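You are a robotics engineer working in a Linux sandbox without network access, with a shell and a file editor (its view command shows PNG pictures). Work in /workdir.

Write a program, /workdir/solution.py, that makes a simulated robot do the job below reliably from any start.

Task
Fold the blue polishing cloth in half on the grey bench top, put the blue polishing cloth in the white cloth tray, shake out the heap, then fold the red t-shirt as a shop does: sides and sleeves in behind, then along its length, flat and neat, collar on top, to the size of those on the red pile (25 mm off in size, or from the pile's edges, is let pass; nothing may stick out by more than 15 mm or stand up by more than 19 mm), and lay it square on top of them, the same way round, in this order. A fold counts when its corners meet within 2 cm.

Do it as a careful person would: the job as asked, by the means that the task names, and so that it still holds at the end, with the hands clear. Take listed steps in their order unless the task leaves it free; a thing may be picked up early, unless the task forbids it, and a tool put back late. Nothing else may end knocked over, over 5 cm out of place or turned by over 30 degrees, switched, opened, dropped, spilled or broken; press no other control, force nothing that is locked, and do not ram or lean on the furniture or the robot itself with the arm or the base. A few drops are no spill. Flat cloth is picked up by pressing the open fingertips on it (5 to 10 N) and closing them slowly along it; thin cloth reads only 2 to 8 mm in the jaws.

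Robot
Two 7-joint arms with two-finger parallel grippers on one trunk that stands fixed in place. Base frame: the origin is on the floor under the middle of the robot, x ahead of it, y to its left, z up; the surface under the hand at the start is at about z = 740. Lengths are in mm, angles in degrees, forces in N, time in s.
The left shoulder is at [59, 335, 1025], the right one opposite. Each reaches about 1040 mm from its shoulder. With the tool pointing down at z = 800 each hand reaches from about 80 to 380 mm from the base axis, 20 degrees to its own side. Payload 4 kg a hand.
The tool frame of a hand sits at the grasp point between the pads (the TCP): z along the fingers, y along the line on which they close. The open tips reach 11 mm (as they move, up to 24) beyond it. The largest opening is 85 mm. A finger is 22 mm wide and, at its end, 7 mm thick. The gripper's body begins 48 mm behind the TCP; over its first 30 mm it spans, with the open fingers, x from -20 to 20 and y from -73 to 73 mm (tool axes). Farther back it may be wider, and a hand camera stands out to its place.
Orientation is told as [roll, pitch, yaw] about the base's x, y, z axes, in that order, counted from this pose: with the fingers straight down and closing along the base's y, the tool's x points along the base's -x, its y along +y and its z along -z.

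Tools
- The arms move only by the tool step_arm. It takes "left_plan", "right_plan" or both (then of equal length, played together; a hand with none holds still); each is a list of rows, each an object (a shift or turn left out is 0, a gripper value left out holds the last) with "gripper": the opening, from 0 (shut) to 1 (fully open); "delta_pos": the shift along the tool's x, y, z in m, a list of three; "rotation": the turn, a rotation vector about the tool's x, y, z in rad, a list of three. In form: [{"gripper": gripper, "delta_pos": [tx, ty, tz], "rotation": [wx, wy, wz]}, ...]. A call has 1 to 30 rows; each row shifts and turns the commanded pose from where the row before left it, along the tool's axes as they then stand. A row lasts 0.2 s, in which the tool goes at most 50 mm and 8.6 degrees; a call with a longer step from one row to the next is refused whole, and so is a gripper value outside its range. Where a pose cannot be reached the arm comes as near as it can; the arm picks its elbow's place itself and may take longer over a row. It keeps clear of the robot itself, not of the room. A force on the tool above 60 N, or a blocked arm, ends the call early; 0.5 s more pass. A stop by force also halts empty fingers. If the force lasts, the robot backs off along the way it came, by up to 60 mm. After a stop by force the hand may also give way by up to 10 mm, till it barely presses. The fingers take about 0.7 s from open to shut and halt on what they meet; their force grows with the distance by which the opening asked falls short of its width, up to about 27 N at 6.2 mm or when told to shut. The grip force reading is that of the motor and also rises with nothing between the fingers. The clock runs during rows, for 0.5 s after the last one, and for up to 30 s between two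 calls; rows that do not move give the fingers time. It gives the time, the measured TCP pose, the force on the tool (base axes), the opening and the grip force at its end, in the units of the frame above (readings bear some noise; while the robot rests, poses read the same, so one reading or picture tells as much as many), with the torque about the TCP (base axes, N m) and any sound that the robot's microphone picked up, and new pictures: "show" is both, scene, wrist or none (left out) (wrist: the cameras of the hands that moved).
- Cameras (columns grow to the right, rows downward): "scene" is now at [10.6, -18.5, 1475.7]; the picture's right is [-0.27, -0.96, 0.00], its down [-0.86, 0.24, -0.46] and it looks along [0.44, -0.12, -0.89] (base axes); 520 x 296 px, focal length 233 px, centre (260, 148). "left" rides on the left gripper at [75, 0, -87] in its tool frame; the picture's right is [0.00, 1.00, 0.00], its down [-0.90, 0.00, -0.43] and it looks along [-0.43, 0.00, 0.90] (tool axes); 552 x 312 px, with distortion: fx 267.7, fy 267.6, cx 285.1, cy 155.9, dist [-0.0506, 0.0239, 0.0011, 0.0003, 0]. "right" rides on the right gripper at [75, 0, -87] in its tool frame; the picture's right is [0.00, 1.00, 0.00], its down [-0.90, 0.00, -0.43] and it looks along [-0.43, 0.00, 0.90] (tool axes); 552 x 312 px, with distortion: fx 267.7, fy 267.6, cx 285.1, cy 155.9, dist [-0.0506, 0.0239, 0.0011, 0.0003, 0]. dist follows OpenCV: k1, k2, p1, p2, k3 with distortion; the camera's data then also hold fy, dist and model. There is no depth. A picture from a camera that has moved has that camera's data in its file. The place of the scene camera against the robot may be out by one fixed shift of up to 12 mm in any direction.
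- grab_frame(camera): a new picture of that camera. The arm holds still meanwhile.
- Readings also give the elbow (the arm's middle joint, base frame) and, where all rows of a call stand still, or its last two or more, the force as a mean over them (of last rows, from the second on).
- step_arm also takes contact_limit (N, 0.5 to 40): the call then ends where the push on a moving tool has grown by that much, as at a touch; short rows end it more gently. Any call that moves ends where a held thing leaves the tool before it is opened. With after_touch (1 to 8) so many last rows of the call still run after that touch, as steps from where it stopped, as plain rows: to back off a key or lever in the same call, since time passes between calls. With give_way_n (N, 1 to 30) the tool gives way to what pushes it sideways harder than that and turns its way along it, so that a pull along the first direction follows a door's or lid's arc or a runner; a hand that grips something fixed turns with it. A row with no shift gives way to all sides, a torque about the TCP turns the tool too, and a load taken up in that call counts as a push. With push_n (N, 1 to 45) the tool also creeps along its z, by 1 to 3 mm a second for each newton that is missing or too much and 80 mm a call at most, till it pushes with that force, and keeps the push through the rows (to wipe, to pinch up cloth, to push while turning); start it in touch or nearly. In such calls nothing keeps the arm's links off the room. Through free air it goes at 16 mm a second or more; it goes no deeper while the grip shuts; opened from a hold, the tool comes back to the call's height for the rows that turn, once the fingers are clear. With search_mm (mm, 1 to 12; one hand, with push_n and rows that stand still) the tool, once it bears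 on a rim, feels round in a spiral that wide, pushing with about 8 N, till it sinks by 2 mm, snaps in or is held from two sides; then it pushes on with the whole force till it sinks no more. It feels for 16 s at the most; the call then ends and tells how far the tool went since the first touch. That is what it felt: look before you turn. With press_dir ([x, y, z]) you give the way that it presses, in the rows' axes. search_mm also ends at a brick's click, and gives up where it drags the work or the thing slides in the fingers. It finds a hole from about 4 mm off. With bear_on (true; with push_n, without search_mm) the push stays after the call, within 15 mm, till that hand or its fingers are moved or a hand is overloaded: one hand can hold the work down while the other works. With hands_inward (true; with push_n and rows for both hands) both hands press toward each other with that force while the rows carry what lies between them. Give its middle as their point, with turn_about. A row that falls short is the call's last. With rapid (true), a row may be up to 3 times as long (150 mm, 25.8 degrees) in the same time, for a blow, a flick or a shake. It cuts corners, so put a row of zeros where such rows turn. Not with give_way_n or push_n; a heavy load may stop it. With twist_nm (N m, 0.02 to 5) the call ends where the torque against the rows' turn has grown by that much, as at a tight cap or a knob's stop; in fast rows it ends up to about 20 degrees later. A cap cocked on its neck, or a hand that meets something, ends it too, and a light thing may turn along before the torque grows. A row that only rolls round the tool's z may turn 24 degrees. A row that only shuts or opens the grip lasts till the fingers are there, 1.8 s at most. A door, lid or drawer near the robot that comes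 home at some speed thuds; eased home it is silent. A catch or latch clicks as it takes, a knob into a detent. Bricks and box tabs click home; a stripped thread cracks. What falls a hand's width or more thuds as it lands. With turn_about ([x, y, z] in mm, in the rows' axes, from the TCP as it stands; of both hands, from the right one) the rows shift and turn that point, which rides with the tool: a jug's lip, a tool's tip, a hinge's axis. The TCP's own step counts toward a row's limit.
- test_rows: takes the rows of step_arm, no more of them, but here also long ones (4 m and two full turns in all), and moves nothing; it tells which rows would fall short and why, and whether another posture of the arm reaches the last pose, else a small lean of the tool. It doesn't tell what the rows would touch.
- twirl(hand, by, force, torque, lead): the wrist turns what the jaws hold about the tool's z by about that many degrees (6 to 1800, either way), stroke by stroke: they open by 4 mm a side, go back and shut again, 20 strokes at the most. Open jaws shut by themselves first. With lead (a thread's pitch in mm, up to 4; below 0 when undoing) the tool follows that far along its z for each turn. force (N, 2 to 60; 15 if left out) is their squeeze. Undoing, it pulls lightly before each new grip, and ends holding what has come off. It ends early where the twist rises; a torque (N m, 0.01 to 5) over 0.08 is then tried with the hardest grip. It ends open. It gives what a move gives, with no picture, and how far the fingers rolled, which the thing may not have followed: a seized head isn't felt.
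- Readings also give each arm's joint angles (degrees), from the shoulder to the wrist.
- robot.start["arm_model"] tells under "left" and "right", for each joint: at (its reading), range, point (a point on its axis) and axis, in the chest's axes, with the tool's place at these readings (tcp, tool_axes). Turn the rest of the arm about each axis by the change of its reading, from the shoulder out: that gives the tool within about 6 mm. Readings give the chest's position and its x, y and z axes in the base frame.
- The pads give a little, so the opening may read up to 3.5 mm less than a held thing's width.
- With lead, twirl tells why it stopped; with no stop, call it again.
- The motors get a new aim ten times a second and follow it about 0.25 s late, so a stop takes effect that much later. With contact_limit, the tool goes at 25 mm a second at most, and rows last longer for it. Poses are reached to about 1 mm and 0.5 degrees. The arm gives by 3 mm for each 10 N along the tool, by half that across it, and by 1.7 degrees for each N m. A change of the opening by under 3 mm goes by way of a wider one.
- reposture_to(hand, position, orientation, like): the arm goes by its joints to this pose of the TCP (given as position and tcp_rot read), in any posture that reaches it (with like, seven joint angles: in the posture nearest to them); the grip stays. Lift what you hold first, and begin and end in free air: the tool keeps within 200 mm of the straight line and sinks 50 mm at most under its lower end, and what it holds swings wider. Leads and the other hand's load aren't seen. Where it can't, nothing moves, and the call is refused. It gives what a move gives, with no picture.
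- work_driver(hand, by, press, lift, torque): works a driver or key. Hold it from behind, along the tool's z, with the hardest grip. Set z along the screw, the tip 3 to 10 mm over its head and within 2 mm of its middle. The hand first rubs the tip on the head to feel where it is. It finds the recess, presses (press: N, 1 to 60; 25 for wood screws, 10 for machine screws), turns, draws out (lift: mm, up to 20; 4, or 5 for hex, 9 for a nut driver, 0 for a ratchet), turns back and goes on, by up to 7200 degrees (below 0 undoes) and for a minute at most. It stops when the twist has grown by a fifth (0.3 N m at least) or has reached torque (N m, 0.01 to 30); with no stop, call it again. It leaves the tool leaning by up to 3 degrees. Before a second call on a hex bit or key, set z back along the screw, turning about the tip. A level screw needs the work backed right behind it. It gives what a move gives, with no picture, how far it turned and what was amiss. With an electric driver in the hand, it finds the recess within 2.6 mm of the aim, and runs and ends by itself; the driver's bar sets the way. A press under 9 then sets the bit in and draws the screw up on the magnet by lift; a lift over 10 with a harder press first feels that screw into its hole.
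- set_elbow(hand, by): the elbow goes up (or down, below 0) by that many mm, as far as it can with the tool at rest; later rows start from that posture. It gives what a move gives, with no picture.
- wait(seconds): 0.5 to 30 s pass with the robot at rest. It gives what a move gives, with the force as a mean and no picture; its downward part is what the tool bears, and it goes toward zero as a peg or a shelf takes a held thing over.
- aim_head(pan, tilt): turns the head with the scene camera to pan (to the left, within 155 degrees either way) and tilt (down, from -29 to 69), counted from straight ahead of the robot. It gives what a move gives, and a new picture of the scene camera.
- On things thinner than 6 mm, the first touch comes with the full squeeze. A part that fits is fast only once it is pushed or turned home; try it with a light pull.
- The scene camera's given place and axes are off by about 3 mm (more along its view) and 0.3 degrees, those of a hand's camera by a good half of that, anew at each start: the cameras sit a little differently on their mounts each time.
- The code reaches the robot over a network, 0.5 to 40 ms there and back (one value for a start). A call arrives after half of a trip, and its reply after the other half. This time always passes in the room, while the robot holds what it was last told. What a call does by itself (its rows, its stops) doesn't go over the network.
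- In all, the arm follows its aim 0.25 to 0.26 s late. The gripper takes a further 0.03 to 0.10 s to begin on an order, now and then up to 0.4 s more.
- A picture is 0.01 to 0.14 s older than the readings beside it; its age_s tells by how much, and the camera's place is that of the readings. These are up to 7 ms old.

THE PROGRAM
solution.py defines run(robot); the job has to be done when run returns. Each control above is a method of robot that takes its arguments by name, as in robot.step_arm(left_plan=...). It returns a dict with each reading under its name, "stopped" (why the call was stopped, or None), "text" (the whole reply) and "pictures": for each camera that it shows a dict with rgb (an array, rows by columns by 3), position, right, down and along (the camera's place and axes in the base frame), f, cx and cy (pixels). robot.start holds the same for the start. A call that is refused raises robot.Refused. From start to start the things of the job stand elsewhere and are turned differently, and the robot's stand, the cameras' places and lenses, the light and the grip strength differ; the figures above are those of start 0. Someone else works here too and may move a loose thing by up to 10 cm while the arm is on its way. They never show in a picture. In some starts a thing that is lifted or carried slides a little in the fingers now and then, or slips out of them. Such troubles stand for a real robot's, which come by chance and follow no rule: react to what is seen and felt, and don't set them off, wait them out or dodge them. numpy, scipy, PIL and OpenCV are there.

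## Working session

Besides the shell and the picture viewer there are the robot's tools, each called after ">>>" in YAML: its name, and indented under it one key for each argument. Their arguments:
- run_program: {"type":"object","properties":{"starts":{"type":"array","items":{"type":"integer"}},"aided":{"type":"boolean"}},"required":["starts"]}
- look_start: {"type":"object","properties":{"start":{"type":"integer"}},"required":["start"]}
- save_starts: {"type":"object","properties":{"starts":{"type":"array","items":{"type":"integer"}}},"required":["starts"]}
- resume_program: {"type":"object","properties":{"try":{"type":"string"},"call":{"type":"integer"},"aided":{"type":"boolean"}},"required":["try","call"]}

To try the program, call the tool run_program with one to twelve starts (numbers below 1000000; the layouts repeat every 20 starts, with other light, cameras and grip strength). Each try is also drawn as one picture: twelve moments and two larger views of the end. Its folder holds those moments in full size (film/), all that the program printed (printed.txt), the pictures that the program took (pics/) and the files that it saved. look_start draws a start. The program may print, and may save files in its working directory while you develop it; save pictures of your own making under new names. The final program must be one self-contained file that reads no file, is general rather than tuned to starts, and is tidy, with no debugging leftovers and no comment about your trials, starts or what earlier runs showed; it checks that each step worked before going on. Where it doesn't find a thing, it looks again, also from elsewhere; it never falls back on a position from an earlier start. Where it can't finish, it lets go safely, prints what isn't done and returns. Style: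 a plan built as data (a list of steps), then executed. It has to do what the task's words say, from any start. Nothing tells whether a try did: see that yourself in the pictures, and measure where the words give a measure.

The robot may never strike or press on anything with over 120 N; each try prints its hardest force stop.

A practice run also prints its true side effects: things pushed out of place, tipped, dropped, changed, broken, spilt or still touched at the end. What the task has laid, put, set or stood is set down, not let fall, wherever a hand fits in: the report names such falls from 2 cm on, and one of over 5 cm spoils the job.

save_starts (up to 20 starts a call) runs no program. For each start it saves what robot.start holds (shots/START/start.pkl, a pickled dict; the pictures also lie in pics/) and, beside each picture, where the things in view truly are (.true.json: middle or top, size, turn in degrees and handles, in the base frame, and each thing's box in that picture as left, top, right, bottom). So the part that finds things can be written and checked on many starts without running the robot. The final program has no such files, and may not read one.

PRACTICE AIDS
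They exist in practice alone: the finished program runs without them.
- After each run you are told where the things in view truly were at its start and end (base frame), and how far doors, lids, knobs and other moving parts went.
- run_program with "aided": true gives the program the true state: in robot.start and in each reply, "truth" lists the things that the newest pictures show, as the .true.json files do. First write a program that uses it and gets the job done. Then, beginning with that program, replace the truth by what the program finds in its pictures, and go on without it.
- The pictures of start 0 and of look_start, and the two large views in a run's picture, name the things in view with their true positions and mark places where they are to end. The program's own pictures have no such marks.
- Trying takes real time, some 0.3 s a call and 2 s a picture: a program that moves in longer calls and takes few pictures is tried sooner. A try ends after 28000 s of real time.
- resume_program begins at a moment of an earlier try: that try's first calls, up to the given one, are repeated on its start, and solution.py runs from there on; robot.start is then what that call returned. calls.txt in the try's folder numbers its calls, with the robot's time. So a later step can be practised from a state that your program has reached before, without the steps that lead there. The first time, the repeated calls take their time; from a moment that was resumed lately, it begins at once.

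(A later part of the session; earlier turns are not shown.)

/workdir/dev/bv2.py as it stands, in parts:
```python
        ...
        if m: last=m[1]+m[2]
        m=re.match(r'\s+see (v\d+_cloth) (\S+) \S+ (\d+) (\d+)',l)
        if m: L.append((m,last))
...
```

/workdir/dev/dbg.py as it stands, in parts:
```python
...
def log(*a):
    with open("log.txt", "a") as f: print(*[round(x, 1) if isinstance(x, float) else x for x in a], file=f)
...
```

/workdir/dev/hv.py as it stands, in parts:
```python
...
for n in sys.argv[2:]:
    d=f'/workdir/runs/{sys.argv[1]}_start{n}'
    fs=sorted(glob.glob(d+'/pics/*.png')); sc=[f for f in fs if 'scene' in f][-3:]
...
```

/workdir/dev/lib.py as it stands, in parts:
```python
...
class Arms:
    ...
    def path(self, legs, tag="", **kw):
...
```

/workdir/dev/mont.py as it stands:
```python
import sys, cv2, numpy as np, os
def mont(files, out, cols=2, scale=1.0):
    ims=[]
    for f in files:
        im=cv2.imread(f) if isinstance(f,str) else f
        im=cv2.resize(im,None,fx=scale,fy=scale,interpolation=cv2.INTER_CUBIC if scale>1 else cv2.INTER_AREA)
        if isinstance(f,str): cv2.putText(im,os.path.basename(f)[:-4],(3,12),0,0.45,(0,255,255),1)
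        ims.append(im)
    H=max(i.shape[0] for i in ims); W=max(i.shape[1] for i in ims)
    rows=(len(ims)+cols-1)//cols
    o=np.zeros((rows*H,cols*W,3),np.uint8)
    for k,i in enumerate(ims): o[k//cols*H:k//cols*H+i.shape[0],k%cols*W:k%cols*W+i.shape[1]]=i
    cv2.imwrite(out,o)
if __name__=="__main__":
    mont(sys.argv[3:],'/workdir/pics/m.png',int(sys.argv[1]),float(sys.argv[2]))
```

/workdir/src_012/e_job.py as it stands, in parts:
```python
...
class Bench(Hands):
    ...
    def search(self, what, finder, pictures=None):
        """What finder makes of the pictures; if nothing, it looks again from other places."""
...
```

>>> run_program:
  starts: [20,21,22,23,24,25,26,27,28,29,30,31]
  aided: true

```text
start 20: the program ran to its end; ended at 339 s after 177 calls; force stops 0; side effects: sl tray was pushed out of place; picture: runs/013_start20/film.png
truly, at the start (base frame, mm): blue polishing cloth middle [722.0, 288.0, 741.0], its own corners [[594.0, 419.0, 742.0], [589.0, 169.0, 741.0], [842.0, 162.0, 741.0], [846.0, 412.0, 741.0]], 100% lying open; grey bench top top [598.0, -165.0, 740.0], turned -90.0 degrees; white cloth tray top [427.0, 221.0, 744.0], turned -101.0 degrees; red t-shirt middle [462.0, -133.0, 784.0], its own corners (two of the hem, then the upper outer ends) [[368.0, -140.0, 743.0], [472.0, -114.0, 742.0], [381.0, -258.0, 752.0], [393.0, -73.0, 741.0]], the middle of its top edge [571.0, -164.0, 744.0], 12% lying open; white cloth tray middle [427.0, 221.0, 752.0], turned -101.0 degrees
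truly, at the end (base frame, mm): blue polishing cloth middle [683.0, 119.0, 747.0], its own corners [[635.0, -40.0, 747.0], [794.0, 117.0, 748.0], [667.0, 183.0, 746.0], [752.0, 153.0, 744.0]], 47% lying open; grey bench top top [598.0, -165.0, 740.0], turned -90.0 degrees; white cloth tray top [498.0, 224.0, 744.0], turned -92.0 degrees; red t-shirt middle [461.0, -133.0, 784.0], its own corners (two of the hem, then the upper outer ends) [[368.0, -140.0, 743.0], [472.0, -114.0, 742.0], [382.0, -258.0, 752.0], [393.0, -73.0, 741.0]], the middle of its top edge [571.0, -164.0, 744.0], 12% lying open; white cloth tray middle [498.0, 224.0, 752.0], turned -92.0 degrees

start 21: the program ran to its end; ended at 271 s after 129 calls; force stops 0; side effects: sl tray was pushed out of place; picture: runs/013_start21/film.png
truly, at the start (base frame, mm): blue polishing cloth middle [722.0, 288.0, 741.0], its own corners [[594.0, 419.0, 742.0], [589.0, 169.0, 741.0], [842.0, 162.0, 741.0], [846.0, 412.0, 741.0]], 100% lying open; white cloth tray top [368.0, 218.0, 744.0], turned -76.0 degrees; red t-shirt middle [462.0, -133.0, 784.0], its own corners (two of the hem, then the upper outer ends) [[368.0, -140.0, 743.0], [472.0, -114.0, 742.0], [381.0, -258.0, 752.0], [393.0, -73.0, 741.0]], the middle of its top edge [571.0, -164.0, 744.0], 12% lying open; white cloth tray middle [368.0, 218.0, 752.0], turned -76.0 degrees
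truly, at the end (base frame, mm): blue polishing cloth middle [768.0, 120.0, 747.0], its own corners [[745.0, 266.0, 747.0], [759.0, 43.0, 741.0], [760.0, 23.0, 741.0], [816.0, 228.0, 743.0]], 45% lying open; grey bench top top [598.0, -165.0, 740.0], turned -90.0 degrees; white cloth tray top [493.0, 224.0, 744.0], turned -91.0 degrees; red t-shirt middle [462.0, -133.0, 784.0], its own corners (two of the hem, then the upper outer ends) [[368.0, -140.0, 743.0], [472.0, -114.0, 742.0], [381.0, -258.0, 752.0], [393.0, -73.0, 741.0]], the middle of its top edge [571.0, -164.0, 744.0], 12% lying open; white cloth tray middle [493.0, 224.0, 752.0], turned -91.0 degrees; folded red t-shirt middle [495.0, -524.0, 777.0], turned -77.0 degrees

start 22: the program ran to its end; ended at 802 s after 379 calls; force stops 0; side effects: sl tray was pushed out of place; picture: runs/013_start22/film.png
truly, at the start (base frame, mm): blue polishing cloth middle [722.0, 288.0, 741.0], its own corners [[594.0, 419.0, 742.0], [589.0, 169.0, 741.0], [842.0, 162.0, 741.0], [846.0, 412.0, 741.0]], 100% lying open; grey bench top top [598.0, -165.0, 740.0], turned -90.0 degrees; white cloth tray top [421.0, 247.0, 744.0], turned -107.0 degrees; red t-shirt middle [477.0, -154.0, 794.0], its own corners (two of the hem, then the upper outer ends) [[560.0, -193.0, 742.0], [535.0, -175.0, 742.0], [566.0, -105.0, 766.0], [555.0, -113.0, 741.0]], the middle of its top edge [448.0, -144.0, 827.0], 10% lying open; white cloth tray middle [421.0, 247.0, 752.0], turned -107.0 degrees
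truly, at the end (base frame, mm): blue polishing cloth middle [800.0, 120.0, 749.0], its own corners [[823.0, 171.0, 742.0], [810.0, -31.0, 741.0], [774.0, 100.0, 741.0], [816.0, 251.0, 741.0]], 52% lying open; grey bench top top [598.0, -165.0, 740.0], turned -90.0 degrees; white cloth tray top [501.0, 221.0, 744.0], turned -86.0 degrees; red t-shirt middle [477.0, -154.0, 794.0], its own corners (two of the hem, then the upper outer ends) [[560.0, -193.0, 742.0], [535.0, -175.0, 742.0], [566.0, -105.0, 766.0], [555.0, -113.0, 741.0]], the middle of its top edge [448.0, -144.0, 827.0], 10% lying open; white cloth tray middle [501.0, 221.0, 752.0], turned -86.0 degrees; folded red t-shirt middle [521.0, -539.0, 777.0], turned -101.0 degrees

start 23: the program ran to its end; ended at 719 s after 330 calls; force stops 0; side effects: sl tray was pushed out of place; picture: runs/013_start23/film.png
truly, at the start (base frame, mm): blue polishing cloth middle [722.0, 288.0, 741.0], its own corners [[594.0, 419.0, 742.0], [589.0, 169.0, 741.0], [842.0, 162.0, 741.0], [846.0, 412.0, 741.0]], 100% lying open; grey bench top top [598.0, -165.0, 740.0], turned -90.0 degrees; white cloth tray top [418.0, 246.0, 744.0], turned -80.0 degrees; red t-shirt middle [462.0, -133.0, 784.0], its own corners (two of the hem, then the upper outer ends) [[368.0, -140.0, 743.0], [472.0, -114.0, 742.0], [381.0, -258.0, 752.0], [393.0, -73.0, 741.0]], the middle of its top edge [571.0, -164.0, 744.0], 12% lying open; white cloth tray middle [418.0, 246.0, 752.0], turned -80.0 degrees
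truly, at the end (base frame, mm): blue polishing cloth middle [677.0, 64.0, 746.0], its own corners [[620.0, -87.0, 741.0], [757.0, 34.0, 741.0], [668.0, 218.0, 741.0], [743.0, 101.0, 745.0]], 57% lying open; grey bench top top [598.0, -165.0, 740.0], turned -90.0 degrees; white cloth tray top [512.0, 229.0, 744.0], turned -90.0 degrees; red t-shirt middle [461.0, -133.0, 783.0], its own corners (two of the hem, then the upper outer ends) [[368.0, -140.0, 743.0], [472.0, -114.0, 742.0], [382.0, -258.0, 752.0], [393.0, -73.0, 741.0]], the middle of its top edge [571.0, -164.0, 744.0], 12% lying open; white cloth tray middle [512.0, 229.0, 752.0], turned -90.0 degrees

start 24: the program ran to its end; ended at 194 s after 90 calls; force stops 0; side effects: sl tray was pushed out of place; picture: runs/013_start24/film.png
truly, at the start (base frame, mm): blue polishing cloth middle [722.0, 288.0, 741.0], its own corners [[594.0, 419.0, 742.0], [589.0, 169.0, 741.0], [842.0, 162.0, 741.0], [846.0, 412.0, 741.0]], 100% lying open; white cloth tray top [350.0, 286.0, 744.0], turned -81.0 degrees; red t-shirt middle [462.0, -157.0, 794.0], its own corners (two of the hem, then the upper outer ends) [[380.0, -118.0, 742.0], [405.0, -136.0, 742.0], [374.0, -205.0, 766.0], [385.0, -198.0, 741.0]], the middle of its top edge [492.0, -167.0, 827.0], 10% lying open; white cloth tray middle [350.0, 286.0, 752.0], turned -81.0 degrees
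truly, at the end (base frame, mm): blue polishing cloth middle [533.0, 219.0, 746.0], its own corners [[585.0, 364.0, 745.0], [613.0, 117.0, 746.0], [564.0, 81.0, 745.0], [592.0, 328.0, 746.0]], 56% lying open; grey bench top top [598.0, -165.0, 740.0], turned -90.0 degrees; white cloth tray top [531.0, 228.0, 744.0], turned -89.0 degrees; red t-shirt middle [463.0, -157.0, 793.0], its own corners (two of the hem, then the upper outer ends) [[380.0, -118.0, 742.0], [405.0, -136.0, 742.0], [375.0, -205.0, 766.0], [385.0, -198.0, 741.0]], the middle of its top edge [494.0, -168.0, 826.0], 10% lying open; white cloth tray middle [531.0, 228.0, 752.0], turned -89.0 degrees

start 25: the program ran to its end; ended at 771 s after 339 calls; force stops 0; side effects: sl tray was pushed out of place; picture: runs/013_start25/film.png
truly, at the start (base frame, mm): blue polishing cloth middle [722.0, 288.0, 741.0], its own corners [[594.0, 419.0, 742.0], [589.0, 169.0, 741.0], [842.0, 162.0, 741.0], [846.0, 412.0, 741.0]], 100% lying open; grey bench top top [598.0, -165.0, 740.0], turned -90.0 degrees; white cloth tray top [354.0, 212.0, 744.0], turned -93.0 degrees; red t-shirt middle [462.0, -133.0, 784.0], its own corners (two of the hem, then the upper outer ends) [[368.0, -140.0, 743.0], [472.0, -114.0, 742.0], [381.0, -258.0, 752.0], [393.0, -73.0, 741.0]], the middle of its top edge [571.0, -164.0, 744.0], 12% lying open; white cloth tray middle [354.0, 212.0, 752.0], turned -93.0 degrees
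truly, at the end (base frame, mm): blue polishing cloth middle [758.0, 140.0, 753.0], its own corners [[786.0, 262.0, 745.0], [703.0, 171.0, 749.0], [777.0, -15.0, 757.0], [772.0, 146.0, 755.0]], 33% lying open; grey bench top top [598.0, -165.0, 740.0], turned -90.0 degrees; white cloth tray top [486.0, 231.0, 744.0], turned -92.0 degrees; red t-shirt middle [461.0, -133.0, 783.0], its own corners (two of the hem, then the upper outer ends) [[368.0, -140.0, 743.0], [472.0, -114.0, 742.0], [382.0, -258.0, 752.0], [393.0, -73.0, 741.0]], the middle of its top edge [571.0, -164.0, 744.0], 12% lying open; white cloth tray middle [486.0, 231.0, 752.0], turned -92.0 degrees

start 26: the program ran to its end; ended at 179 s after 86 calls; force stops 0; side effects: sl tray was pushed out of place; picture: runs/013_start26/film.png
truly, at the start (base frame, mm): blue polishing cloth middle [722.0, 288.0, 741.0], its own corners [[594.0, 419.0, 742.0], [589.0, 169.0, 741.0], [842.0, 162.0, 741.0], [846.0, 412.0, 741.0]], 100% lying open; grey bench top top [598.0, -165.0, 740.0], turned -90.0 degrees; white cloth tray top [439.0, 267.0, 744.0], turned -94.0 degrees; red t-shirt middle [478.0, -178.0, 784.0], its own corners (two of the hem, then the upper outer ends) [[572.0, -170.0, 743.0], [468.0, -196.0, 742.0], [559.0, -53.0, 752.0], [547.0, -237.0, 741.0]], the middle of its top edge [369.0, -146.0, 744.0], 12% lying open; white cloth tray middle [439.0, 267.0, 752.0], turned -94.0 degrees
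truly, at the end (base frame, mm): blue polishing cloth middle [553.0, 217.0, 746.0], its own corners [[602.0, 352.0, 745.0], [628.0, 106.0, 746.0], [614.0, 97.0, 747.0], [597.0, 345.0, 747.0]], 52% lying open; grey bench top top [598.0, -165.0, 740.0], turned -90.0 degrees; white cloth tray top [530.0, 241.0, 744.0], turned -88.0 degrees; red t-shirt middle [478.0, -178.0, 784.0], its own corners (two of the hem, then the upper outer ends) [[572.0, -170.0, 743.0], [468.0, -196.0, 742.0], [559.0, -53.0, 752.0], [547.0, -237.0, 741.0]], the middle of its top edge [369.0, -146.0, 744.0], 12% lying open; white cloth tray middle [530.0, 241.0, 752.0], turned -88.0 degrees

start 27: the program ran to its end; ended at 236 s after 122 calls; force stops 0; side effects: sl tray was pushed out of place; picture: runs/013_start27/film.png
truly, at the start (base frame, mm): blue polishing cloth middle [722.0, 288.0, 741.0], its own corners [[594.0, 419.0, 742.0], [589.0, 169.0, 741.0], [842.0, 162.0, 741.0], [846.0, 412.0, 741.0]], 100% lying open; grey bench top top [598.0, -165.0, 740.0], turned -90.0 degrees; white cloth tray top [414.0, 218.0, 744.0], turned -70.0 degrees; red t-shirt middle [478.0, -178.0, 784.0], its own corners (two of the hem, then the upper outer ends) [[572.0, -170.0, 743.0], [468.0, -196.0, 742.0], [559.0, -53.0, 752.0], [547.0, -237.0, 741.0]], the middle of its top edge [369.0, -146.0, 744.0], 12% lying open; white cloth tray middle [414.0, 218.0, 752.0], turned -70.0 degrees
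truly, at the end (base frame, mm): blue polishing cloth middle [496.0, 299.0, 755.0], its own corners [[578.0, 358.0, 745.0], [472.0, 231.0, 745.0], [454.0, 235.0, 747.0], [575.0, 326.0, 745.0]], 24% lying open; grey bench top top [598.0, -165.0, 740.0], turned -90.0 degrees; white cloth tray top [485.0, 218.0, 744.0], turned -95.0 degrees; red t-shirt middle [478.0, -178.0, 784.0], its own corners (two of the hem, then the upper outer ends) [[572.0, -170.0, 743.0], [468.0, -196.0, 742.0], [559.0, -53.0, 752.0], [547.0, -237.0, 741.0]], the middle of its top edge [369.0, -146.0, 744.0], 12% lying open; white cloth tray middle [485.0, 218.0, 752.0], turned -95.0 degrees

start 28: the program ran to its end; ended at 108 s after 62 calls; force stops 0; side effects: sl tray was pushed out of place; picture: runs/013_start28/film.png
truly, at the start (base frame, mm): blue polishing cloth middle [722.0, 288.0, 741.0], its own corners [[594.0, 419.0, 742.0], [589.0, 170.0, 741.0], [842.0, 163.0, 741.0], [846.0, 412.0, 741.0]], 100% lying open; grey bench top top [598.0, -165.0, 740.0], turned -90.0 degrees; white cloth tray top [349.0, 229.0, 744.0], turned -94.0 degrees; red t-shirt middle [478.0, -153.0, 794.0], its own corners (two of the hem, then the upper outer ends) [[560.0, -192.0, 742.0], [535.0, -175.0, 742.0], [566.0, -105.0, 766.0], [555.0, -112.0, 741.0]], the middle of its top edge [448.0, -144.0, 827.0], 10% lying open; white cloth tray middle [349.0, 229.0, 752.0], turned -94.0 degrees
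truly, at the end (base frame, mm): blue polishing cloth middle [792.0, 63.0, 742.0], its own corners [[838.0, 195.0, 741.0], [867.0, -49.0, 741.0], [866.0, -50.0, 743.0], [832.0, 194.0, 743.0]], 54% lying open; grey bench top top [598.0, -165.0, 740.0], turned -90.0 degrees; white cloth tray top [486.0, 227.0, 744.0], turned -90.0 degrees; red t-shirt middle [478.0, -153.0, 794.0], its own corners (two of the hem, then the upper outer ends) [[560.0, -192.0, 742.0], [535.0, -175.0, 742.0], [566.0, -105.0, 766.0], [555.0, -112.0, 741.0]], the middle of its top edge [448.0, -144.0, 827.0], 10% lying open; white cloth tray middle [486.0, 227.0, 752.0], turned -90.0 degrees

start 29: the program ran to its end; ended at 182 s after 88 calls; force stops 0; side effects: sl tray was pushed out of place; picture: runs/013_start29/film.png
truly, at the start (base frame, mm): blue polishing cloth middle [722.0, 288.0, 741.0], its own corners [[594.0, 419.0, 742.0], [589.0, 169.0, 741.0], [842.0, 162.0, 741.0], [846.0, 412.0, 741.0]], 100% lying open; grey bench top top [598.0, -165.0, 740.0], turned -90.0 degrees; white cloth tray top [411.0, 205.0, 744.0], turned -113.0 degrees; red t-shirt middle [462.0, -133.0, 784.0], its own corners (two of the hem, then the upper outer ends) [[368.0, -140.0, 743.0], [472.0, -114.0, 742.0], [381.0, -258.0, 752.0], [393.0, -73.0, 741.0]], the middle of its top edge [571.0, -164.0, 744.0], 12% lying open; white cloth tray middle [411.0, 205.0, 752.0], turned -113.0 degrees
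truly, at the end (base frame, mm): blue polishing cloth middle [562.0, 212.0, 746.0], its own corners [[628.0, 339.0, 745.0], [621.0, 90.0, 745.0], [605.0, 85.0, 747.0], [623.0, 333.0, 747.0]], 53% lying open; grey bench top top [598.0, -165.0, 740.0], turned -90.0 degrees; white cloth tray top [536.0, 227.0, 744.0], turned -88.0 degrees; red t-shirt middle [461.0, -133.0, 784.0], its own corners (two of the hem, then the upper outer ends) [[368.0, -140.0, 743.0], [472.0, -114.0, 742.0], [381.0, -258.0, 752.0], [393.0, -73.0, 741.0]], the middle of its top edge [571.0, -164.0, 744.0], 12% lying open; white cloth tray middle [536.0, 227.0, 752.0], turned -88.0 degrees

start 30: the program ran to its end; ended at 163 s after 86 calls; force stops 0; side effects: sl tray was pushed out of place; picture: runs/013_start30/film.png
truly, at the start (base frame, mm): blue polishing cloth middle [722.0, 288.0, 741.0], its own corners [[594.0, 419.0, 742.0], [589.0, 169.0, 741.0], [842.0, 162.0, 741.0], [846.0, 412.0, 741.0]], 100% lying open; grey bench top top [598.0, -165.0, 740.0], turned -90.0 degrees; white cloth tray top [400.0, 196.0, 744.0], turned -70.0 degrees; red t-shirt middle [462.0, -157.0, 794.0], its own corners (two of the hem, then the upper outer ends) [[380.0, -118.0, 742.0], [405.0, -136.0, 742.0], [374.0, -205.0, 766.0], [385.0, -198.0, 741.0]], the middle of its top edge [492.0, -167.0, 827.0], 10% lying open; white cloth tray middle [400.0, 196.0, 752.0], turned -70.0 degrees
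truly, at the end (base frame, mm): blue polishing cloth middle [517.0, 265.0, 755.0], its own corners [[569.0, 363.0, 745.0], [475.0, 189.0, 745.0], [480.0, 186.0, 745.0], [574.0, 346.0, 746.0]], 33% lying open; grey bench top top [598.0, -165.0, 740.0], turned -90.0 degrees; white cloth tray top [490.0, 221.0, 744.0], turned -93.0 degrees; red t-shirt middle [462.0, -157.0, 794.0], its own corners (two of the hem, then the upper outer ends) [[380.0, -118.0, 742.0], [405.0, -136.0, 742.0], [374.0, -205.0, 766.0], [385.0, -198.0, 741.0]], the middle of its top edge [492.0, -167.0, 827.0], 10% lying open; white cloth tray middle [490.0, 221.0, 752.0], turned -93.0 degrees

start 31: the program ran to its end; ended at 396 s after 208 calls; force stops 0; side effects: sl tray was pushed out of place; picture: runs/013_start31/film.png
truly, at the start (base frame, mm): blue polishing cloth middle [722.0, 288.0, 741.0], its own corners [[594.0, 419.0, 742.0], [589.0, 169.0, 741.0], [842.0, 162.0, 741.0], [846.0, 412.0, 741.0]], 100% lying open; grey bench top top [598.0, -165.0, 740.0], turned -90.0 degrees; white cloth tray top [369.0, 262.0, 744.0], turned -89.0 degrees; red t-shirt middle [462.0, -133.0, 784.0], its own corners (two of the hem, then the upper outer ends) [[368.0, -140.0, 743.0], [472.0, -114.0, 742.0], [381.0, -258.0, 752.0], [393.0, -73.0, 741.0]], the middle of its top edge [571.0, -164.0, 744.0], 12% lying open; white cloth tray middle [369.0, 262.0, 752.0], turned -89.0 degrees
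truly, at the end (base frame, mm): blue polishing cloth middle [675.0, 76.0, 745.0], its own corners [[787.0, -38.0, 747.0], [750.0, 189.0, 741.0], [608.0, 164.0, 759.0], [654.0, -57.0, 747.0]], 68% lying open; grey bench top top [598.0, -165.0, 740.0], turned -90.0 degrees; white cloth tray top [459.0, 223.0, 744.0], turned -93.0 degrees; red t-shirt middle [465.0, -131.0, 780.0], its own corners (two of the hem, then the upper outer ends) [[368.0, -140.0, 743.0], [472.0, -114.0, 742.0], [384.0, -261.0, 752.0], [393.0, -73.0, 741.0]], the middle of its top edge [572.0, -164.0, 744.0], 12% lying open; white cloth tray middle [459.0, 223.0, 752.0], turned -93.0 degrees
```

```bash
cd /workdir; cat > dev/bs.sh <<'E'
#!/bin/bash
r=$1; shift
for n in "$@"; do echo -n "== $n: "; grep -E 'RESULT|T blue' /workdir/runs/${r}_start$n/log.txt | awk '/T blue/{l=$4 $5; next} /edge|stowed/{print $0, l; next} {print}' | sed -E 's/RESULT //; s/; the comm.*//; s/, /,/g; s/([0-9]{2,})\.[0-9]/\1/g; s/cloth False/c/; s/cloth True/OPEN/; s/the robot stopped .stopped in//; s/FAILED [a-z_]*/F/; s/the //g' | cut -c1-70 | tr '\n' ';' | cut -c1-${W:-560}; done
E
chmod +x dev/bs.sh; dev/bs.sh 013 20 21 22 23 24 25 26 27 28 29 30 31; sed -n '/STEP stow/,$p' runs/013_start28/log.txt | head -14 | cut -c1-220
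```

```text
== 20: OPEN 99 9.7;edge (26,48,20,4) 2.4 2.8 [2,0,-2][-5,0,-2];stowed False -19 [3,4,-2][-10,8,-20];F left hand holds nothing;c 48 3.6;F left hand holds nothing;c 18 187;c 47 38;c 81 33;c 77 58;F left hand holds nothing;c 79 77;c 78 73;c 33 156;F left hand holds nothing;c 34 154;c 36 105;c 39 65;F  row 4 (left hand): held thing left tool;
== 21: OPEN 99 5.8;edge (19,36,5,4) 1.8 2.0 [2,3,-2][2,3,-2];stowed True -17 [3,1,-3][-31,0,0];edge (19,36,5,4) 2.6 7.2 [5,1,-2][-29,1,-1];F  row 3 (right hand): held thing left tool;c 48 200;c 33 186;F  row 3 (left hand): held thing left tool;c 34 182;c 44 86;F  row 4 (right hand): held thing left tool;c 37 163;F left hand holds nothing;c 40 154;F left hand holds nothing;
== 22: OPEN 97 12;F left hand holds nothing;F cloth is no longer where it was seen;c 48 16;c 41 103;c 43 46;c 41 112;c 44 181;c 53 35;c 66 59;c 73 28;c 75 43;c 45 38;c 74 46;c 72 45;c 59 38;c 54 26;F blue cloth does not come to lie folded;c 40 111;c 45 61;c 52 43;c 55 28;c 43 85;c 49 30;c 54 37;c 54 28;c 48 37;c 57 37;c 56 56;c 46 37;c 59 27;c 59 49;F blue cloth does not come to lie folded;
== 23: OPEN 97 6.6;edge (28,44,12,6) 2.9 6.7 [22,-7,-1][-1,-5,-2];stowed False -7.4 [-32,-5,-2][-63,-8,0];edge (28,44,12,6) 6.8 6.2 [-38,0,-4][-43,-2,-1];F  row 4 (right hand): held thing left tool;c 42 45;c 43 82;c 44 69;c 37 56;c 34 152;c 43 159;c 44 186;c 42 199;c 36 114;c 38 39;c 47 39;c 78 33;c 61 48;c 37 85;F blue cloth does not come to lie folded;c 39 132;c 42 139;c 32 141;c 41 166;c 41 162;c 37 218;c 32 67;c 53 61;c 49 72;F left hand holds nothing;c 50 47;F left hand holds nothing;c 51 50;F left hand holds nothing;
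== 24: OPEN 97 7.0;edge (23,42,10,5) 2.2 4.2 [6,0,-1][-4,-1,-1];stowed True -11 [5,0,-2][-3,-5,-2];F left hand holds nothing;edge (23,42,10,5) 7.9 8.0 [10,9,-8][25,7,-1];F  row 3 (left hand): held thing left tool;edge (19,36,5,4) 5.2 4.1 [7,11,-2][25,1,-17];stowed False -7.5 [-7,36,-1][49,36,1];
== 25: OPEN 97 6.1;edge (23,42,0,5) 1.9 3.2 [3,4,-2][12,6,-2];stowed True -15 [4,8,-2][20,6,-1];F left hand holds nothing;F left hand holds nothing;c 44 18;F  row 3 (left hand): held thing left tool;c 45 11;c 47 69;c 63 15;c 79 26;c 76 19;c 50 34;c 63 52;c 63 46;c 39 134;c 47 95;c 60 182;c 34 237;c 35 155;c 43 159;F blue cloth does not come to lie folded;c 46 106;c 47 119;c 48 34;c 62 78;c 61 37;c 54 246;c 63 199;c 32 245;c 32 199;
== 26: OPEN 97 9.9;edge (26,48,20,4) 2.4 2.0 [3,3,-2][5,2,-4];stowed True -13 [3,3,-2][5,1,-2];F right hand holds nothing;F left hand holds nothing;F left hand holds nothing;
== 27: OPEN 99 3.6;edge (19,36,5,4) 3.7 2.2 [4,1,-2][-1,1,-2];stowed True -6.1 [-1,4,-1][10,4,-1];edge (19,36,5,4) 4.5 3.1 [-1,10,-2][21,8,0];stowed True -20 [3,10,-2][17,10,1];edge (19,36,5,4) 2.4 5.4 [2,11,-2][20,11,-1];F right hand holds nothing;c 21 259;F left hand holds nothing;c 21 274;F left hand holds nothing;c 21 245;F left hand holds nothing;c 21 256;c 21 265;F left hand holds nothing;
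== 28: OPEN 99 9.7;F left hand holds nothing;F cloth is no longer where it was seen;F cloth is no longer where it was seen;F cloth is no longer where it was seen;
== 29: OPEN 98 5.8;edge (28,44,12,6) 1.8 2.4 [4,1,-2][1,1,-2];stowed True -15 [3,3,-2][2,2,-2];F left hand holds nothing;F left hand holds nothing;F left hand holds nothing;
== 30: OPEN 100 6.0;edge (23,42,10,5) 4.4 6.8 [4,2,-2][-1,2,-5];F  row 3 (right hand): held thing left tool;edge (23,42,10,5) 2.5 5.9 [1,3,-2][-1,2,-2];stowed True -13 [5,6,-2][10,6,-1];F left hand holds nothing;edge (19,36,5,4) 2.4 7.0 [0,12,-2][17,10,0];F right hand holds nothing;
== 31: OPEN 97 10;edge (23,42,0,5) 4.0 6.1 [0,9,-2][9,7,-2];stowed False -12 [0,13,-2][21,14,-1];edge (23,42,0,5) 5.3 6.3 [-2,15,-1][25,15,-2];stowed False -10 [2,16,-2][31,16,-1];edge (23,42,0,5) 7.4 4.2 [2,17,-2][26,15,-1];F right hand holds nothing;c 28 219;c 37 214;c 35 180;c 38 204;c 38 195;c 41 37;c 76 34;c 62 73;F left hand holds nothing;c 62 70;F left hand holds nothing;c 62 70;F left hand holds nothing;c 62 72;F left hand holds nothing;
STEP stow_cloth 27
[28 72s t=55.1] close_up/begin 18 | l [578,144,1139] F[0.3,-0.4,-0.5] o84.9 j[16,23,-12,63,11,81,-26] | r [500,-325,1171] F[-0.2,-0.4,-0.4] o84.7 j[-61,32,-69,72,-7,87,77]
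   see v029_cloth [760,58,742] 0.8 103 250
   see v029_tray [488,218,744] 90.2 308 186
[30 76s t=59.9] pinch/begin 12 | l [721,155,895] F[-0.3,0.5,0.6] o84.9 j[17,57,7,42,-6,78,-103] | r [717,-39,899] F[-0.5,-0.3,-0.7] o84.7 j[15,62,-34,39,33,76,55]
[33 79s t=61.7] stow_cloth/pinch 6 | l [723,154,766] F[-1.0,0.7,5.4] o25.9 j[17,68,7,43,-7,70,-103] | r [721,-39,766] F[-1.0,0.4,2.4] o26.2 j[17,76,-34,31,35,76,56]
[34 81s t=62.5] stow_cloth/pinch 1 | l [723,154,766] F[-0.9,0.4,5.5] o25.9 j[17,68,7,43,-7,69,-103] | r [721,-39,766] F[0.2,-1.0,5.5] o26.7 j[17,75,-34,31,35,76,56]
[35 87s t=64.2] stow_cloth/pinch 6 | l [736,154,766] F[-0.9,-0.6,5.4] o0.0 j[16,70,7,37,-7,73,-102] | r [734,-38,766] F[-1.7,-0.3,5.1] o0.0 j[18,78,-34,24,35,79,59]
   T blue gap [6,1,-2] [1,0,-2] c [778,60,742] top 755.0
RESULT FAILED stow_cloth the left hand holds nothing
[36 93s t=67.0] let_go 3 | l [735,156,764] F[-1.4,-0.2,0.4] o50.4 j[16,71,7,36,-7,74,-102] | r [732,-38,763] F[-0.6,0.1,0.4] o50.3 j[18,78,-34,25,35,78,59]
   T blue gap [6,1,-2] [0,1,-2] c [792,63,742] top 756.0
[37 95s t=68.6] let_go 5 | l [734,156,912] F[0.1,-0.2,0.1] o50.4 j[16,65,8,21,-7,94,-103] | r [731,-40,900] F[0.1,0.4,0.8] o50.3 j[23,75,-32,4,33,99,66] 
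    ! right short: row 4 (row 4: joint 4 at its end ; short by 12.0 mm and 0.0 degrees)
```

```bash
cd /workdir; sed -n '/def pinch/,/def expect_held/p' runs/009_start0/solution.py | tail -22; sed -n '/def stow_cloth/,/def slide_tray/p' runs/009_start0/solution.py | grep -E 'edge_grip|pinch'; for n in 0 1 2 3 4 5 6 7 8 9 10 11; do grep -E 'stow_cloth/pinch' runs/009_start$n/log.txt | tail -2 | sed -E 's/ j\[[^]]*\]//g; s/\| . \[[^]]*\]//g; s/stow_cloth.pinch//; s/\[[0-9]+ [0-9]+s//' | tr '\n' ' ' | cut -c1-150; echo; done; grep -h -m2 'slid' runs/013_start2[0-3]/log.txt | grep '!' | head -3
```

```text
    def pinch(self, grips, then, unmoved=None, force=7.0):
        """Presses the open fingertips on cloth and shuts them along it. The legs in then are to follow."""
        legs = self.approach(grips)
        self.begin(legs + then)
        if unmoved and not unmoved(self.snap(*grips), [g.p for g in grips.values()]):
            raise Failed("the cloth is no longer where it was seen")
        self.move(*legs[1:])
        for _ in range(6):
            lack = {h: force - self.force(h)[2] for h in grips}
            if max(map(abs, lack.values())) < 2:
                break
            self.move(leg(**{h: self.shifted(h, -np.clip(0.6 * lack[h], -6, 4) * UP) for h in grips}))
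        steps = np.linspace(1, 0, int(min(g.opening for g in grips.values()) / 6) + 1)[1:]
        self.move(*(leg(**{h: self.shifted(h, tips_at(g.p + (1 - s) * (g.slide + 0.2 * UP), g.R, g.opening * s)[0]
                                           - legs[-1]["poses"][h][0], g.opening * s) for h, g in grips.items()})
                    for s in steps))
        self.expect_held(grips)

    def expect_held(self, hands):
        grips = {h: self.edge_grip(h, box.point(-box.length / 2, SIDE[h] * half), box.way, 23, 42, V["broll"], 15 - 15 * SIDE[h])
        self.pinch(grips, legs, still_there(cloth, "blue"), 5)
 t=88.7]  1  F[-0.2,-1.3,3.8] o43.0  F[-0.9,-0.1,3.2] o42.2  t=90.6]  7  F[-1.8,0.4,6.1] o8.6  F[-1.5,1.5,3.4] o2.6 

 t=78.1]  1  F[-0.7,0.8,4.7] o42.6  F[0.4,-0.8,5.8] o42.7  t=80.1]  7  F[-1.5,0.0,4.4] o1.8  F[-0.7,-0.8,4.1] o1.9 

 t=71.9]  1  F[0.2,0.4,5.4] o41.9  F[-1.1,1.4,5.6] o41.6  t=74.4]  7  F[-4.6,-0.4,7.3] o2.6  F[-1.9,0.9,6.5] o3.3 

 t=63.9]  1  F[-0.5,0.7,4.2] o42.0  F[0.4,0.0,5.5] o42.7  t=65.9]  7  F[-2.0,-1.2,9.2] o2.6  F[-0.4,2.2,4.3] o2.0 

 t=73.2]  1  F[-2.0,0.4,6.0] o42.4  F[-1.2,-1.3,4.5] o42.0  t=75.1]  7  F[-2.4,-0.2,7.1] o2.0  F[-3.4,-0.2,6.7] o1.9 

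 t=84.4]  1  F[-2.0,0.4,5.3] o42.8  F[-1.0,-1.1,6.3] o41.9  t=86.3]  7  F[-5.5,0.3,9.2] o2.5  F[-3.3,-0.7,7.2] o2.2 

 t=101.1]  6  F[-1.6,-1.0,5.0] o42.8  F[-0.2,0.5,5.8] o42.5  t=103.0]  7  F[-2.1,-0.4,6.3] o2.3  F[-2.4,0.3,6.6] o5.4 

 t=77.2]  1  F[-1.3,0.3,4.8] o42.4  F[-0.9,-0.8,5.7] o42.2  t=79.2]  7  F[-3.0,-0.7,7.1] o2.4  F[-3.0,-0.1,8.3] o1.8 

 t=71.5]  1  F[-1.8,0.3,5.0] o41.7  F[-0.2,0.4,3.6] o42.1  t=73.4]  7  F[-4.0,1.0,8.4] o2.5  F[-1.6,0.0,6.6] o1.8 

 t=88.5]  1  F[-0.9,0.0,3.6] o42.0  F[-0.6,0.9,4.8] o42.0  t=90.4]  7  F[-0.7,-1.8,5.6] o4.3  F[-1.9,0.7,7.9] o2.3 

 t=60.2]  1  F[0.0,-1.1,5.6] o42.9  F[-1.0,1.7,5.1] o41.9  t=62.1]  7  F[-2.8,-0.4,6.2] o2.5  F[0.2,-2.0,11.3] o2.8 

 t=76.7]  1  F[-2.1,0.5,4.4] o41.8  F[-1.8,-1.0,4.7] o42.8  t=78.7]  7  F[-0.7,-0.8,6.3] o2.8  F[0.7,0.6,7.7] o2.2 
```

```bash
cd /workdir; cat > dev/bv3.py <<'E'
"""all cloth views: bv3.py run start... """
import sys,glob,cv2,re,numpy as np,os
from mont import mont
ims=[]
for n in sys.argv[2:]:
    d=f'/workdir/runs/{sys.argv[1]}_start{n}'; last=None; k=0; act=''
    for l in open(d+'/log.txt'):
        m=re.match(r'\s+see (v\d+_cloth) (\S+) \S+ (\d+) (\d+)',l)
        if m: last=m
        a=re.search(r'\] (\w+)/release',l)
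        if a: act=a[1][-4:]
        if l.startswith('RESULT cloth False') and k<int(os.environ.get('K',16)):
            k+=1; c=eval(last[2]); u,v=int((538-c[1])/2),int((1026-c[0])/2)
            im=cv2.copyMakeBorder(cv2.imread(f'{d}/{last[1]}.jpg'),100,100,100,100,0)[v+25:v+175,u+5:u+195]
            im=cv2.resize(im,None,fx=.9,fy=.9,interpolation=cv2.INTER_AREA); cv2.putText(im,n+' '+last[1][:4]+' '+act,(3,10),0,0.4,(0,0,255),1); ims.append(im); act=''
mont(ims,'/workdir/pics/m.png',8)
E
python dev/bv3.py 013 22 25 20
```

```text
(no output)
```

View /workdir/pics/m.png

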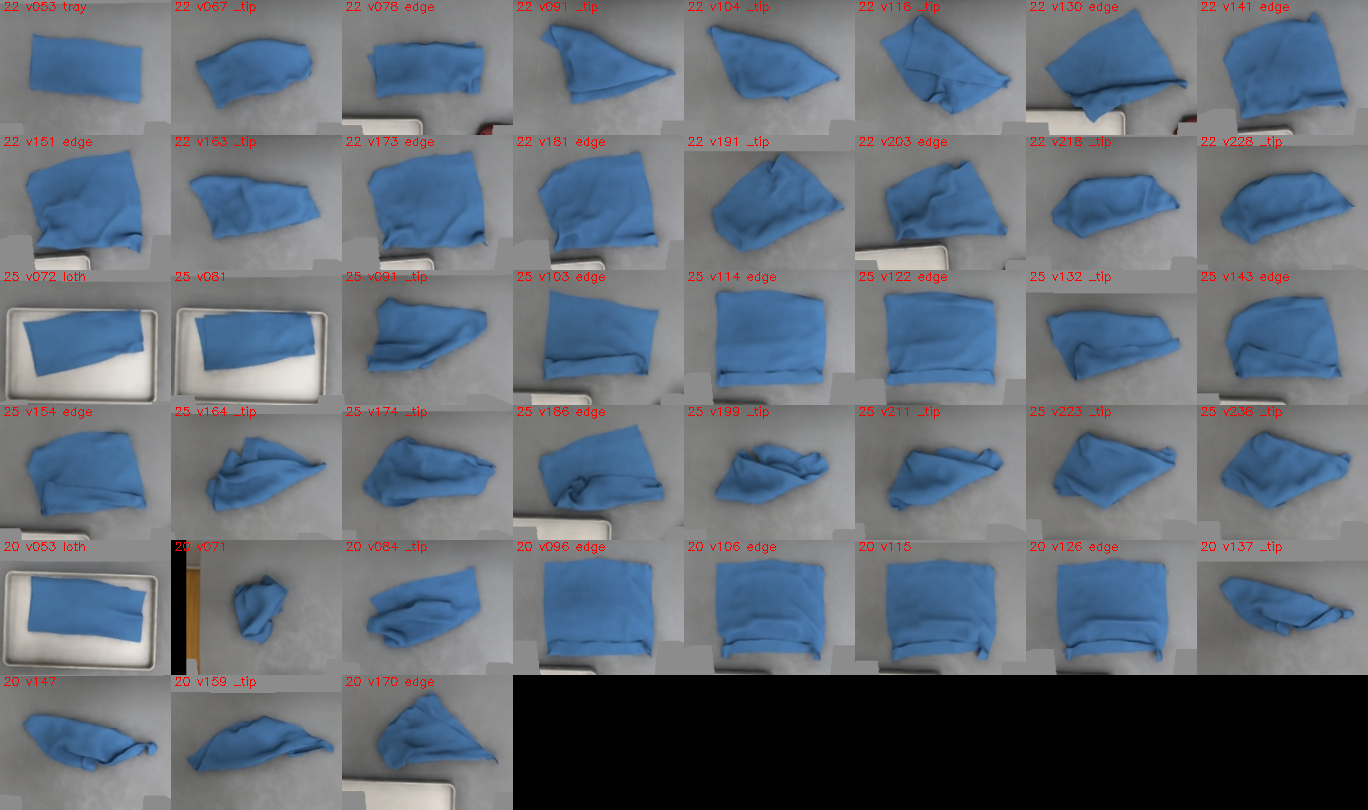

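```bash
cd /workdir; sed -n '/RESULT FAILED/,$p' runs/013_start28/log.txt | sed 's/ j\[[^]]*\]//g; s/ F\[[^]]*\]//g' | sed -n '6,12p' | cut -c1-160; ls runs/013_start28/pics | grep png | tail -9 | tr '\n' ' '; python - <<'E'
import sys,glob,cv2; sys.path.insert(0,'dev')
from mont import mont
fs=sorted(glob.glob('runs/013_start28/pics/*.png'))[-3:]
mont([cv2.resize(cv2.imread(f),None,fx=.75,fy=.75) for f in fs],'pics/m.png',3)
E
```

```text
STEP stow_cloth 37
[38 97s t=72.2] close_up/begin 14 | l [578,138,1139] o84.9 | r [500,-324,1174] o85.2
   see v039_cloth [773,59,742] 4.7 81 251
   see v039_tray [488,217,744] 90.8 303 183
[40 101s t=76.3] pinch/begin 12 | l [733,154,896] o84.9
[41 103s t=80.1] begin/reposture reposture_to | r [746,-41,902] o85.2
[42 103s t=80.8] pinch/begin 1 | l [733,154,896] o84.9 | r [746,-42,902] o85.2
054_left.png 055_right.png 060_left.png 062_left.png 063_right.png 068_left.png 071_left.png 073_left.png 074_right.png 
```

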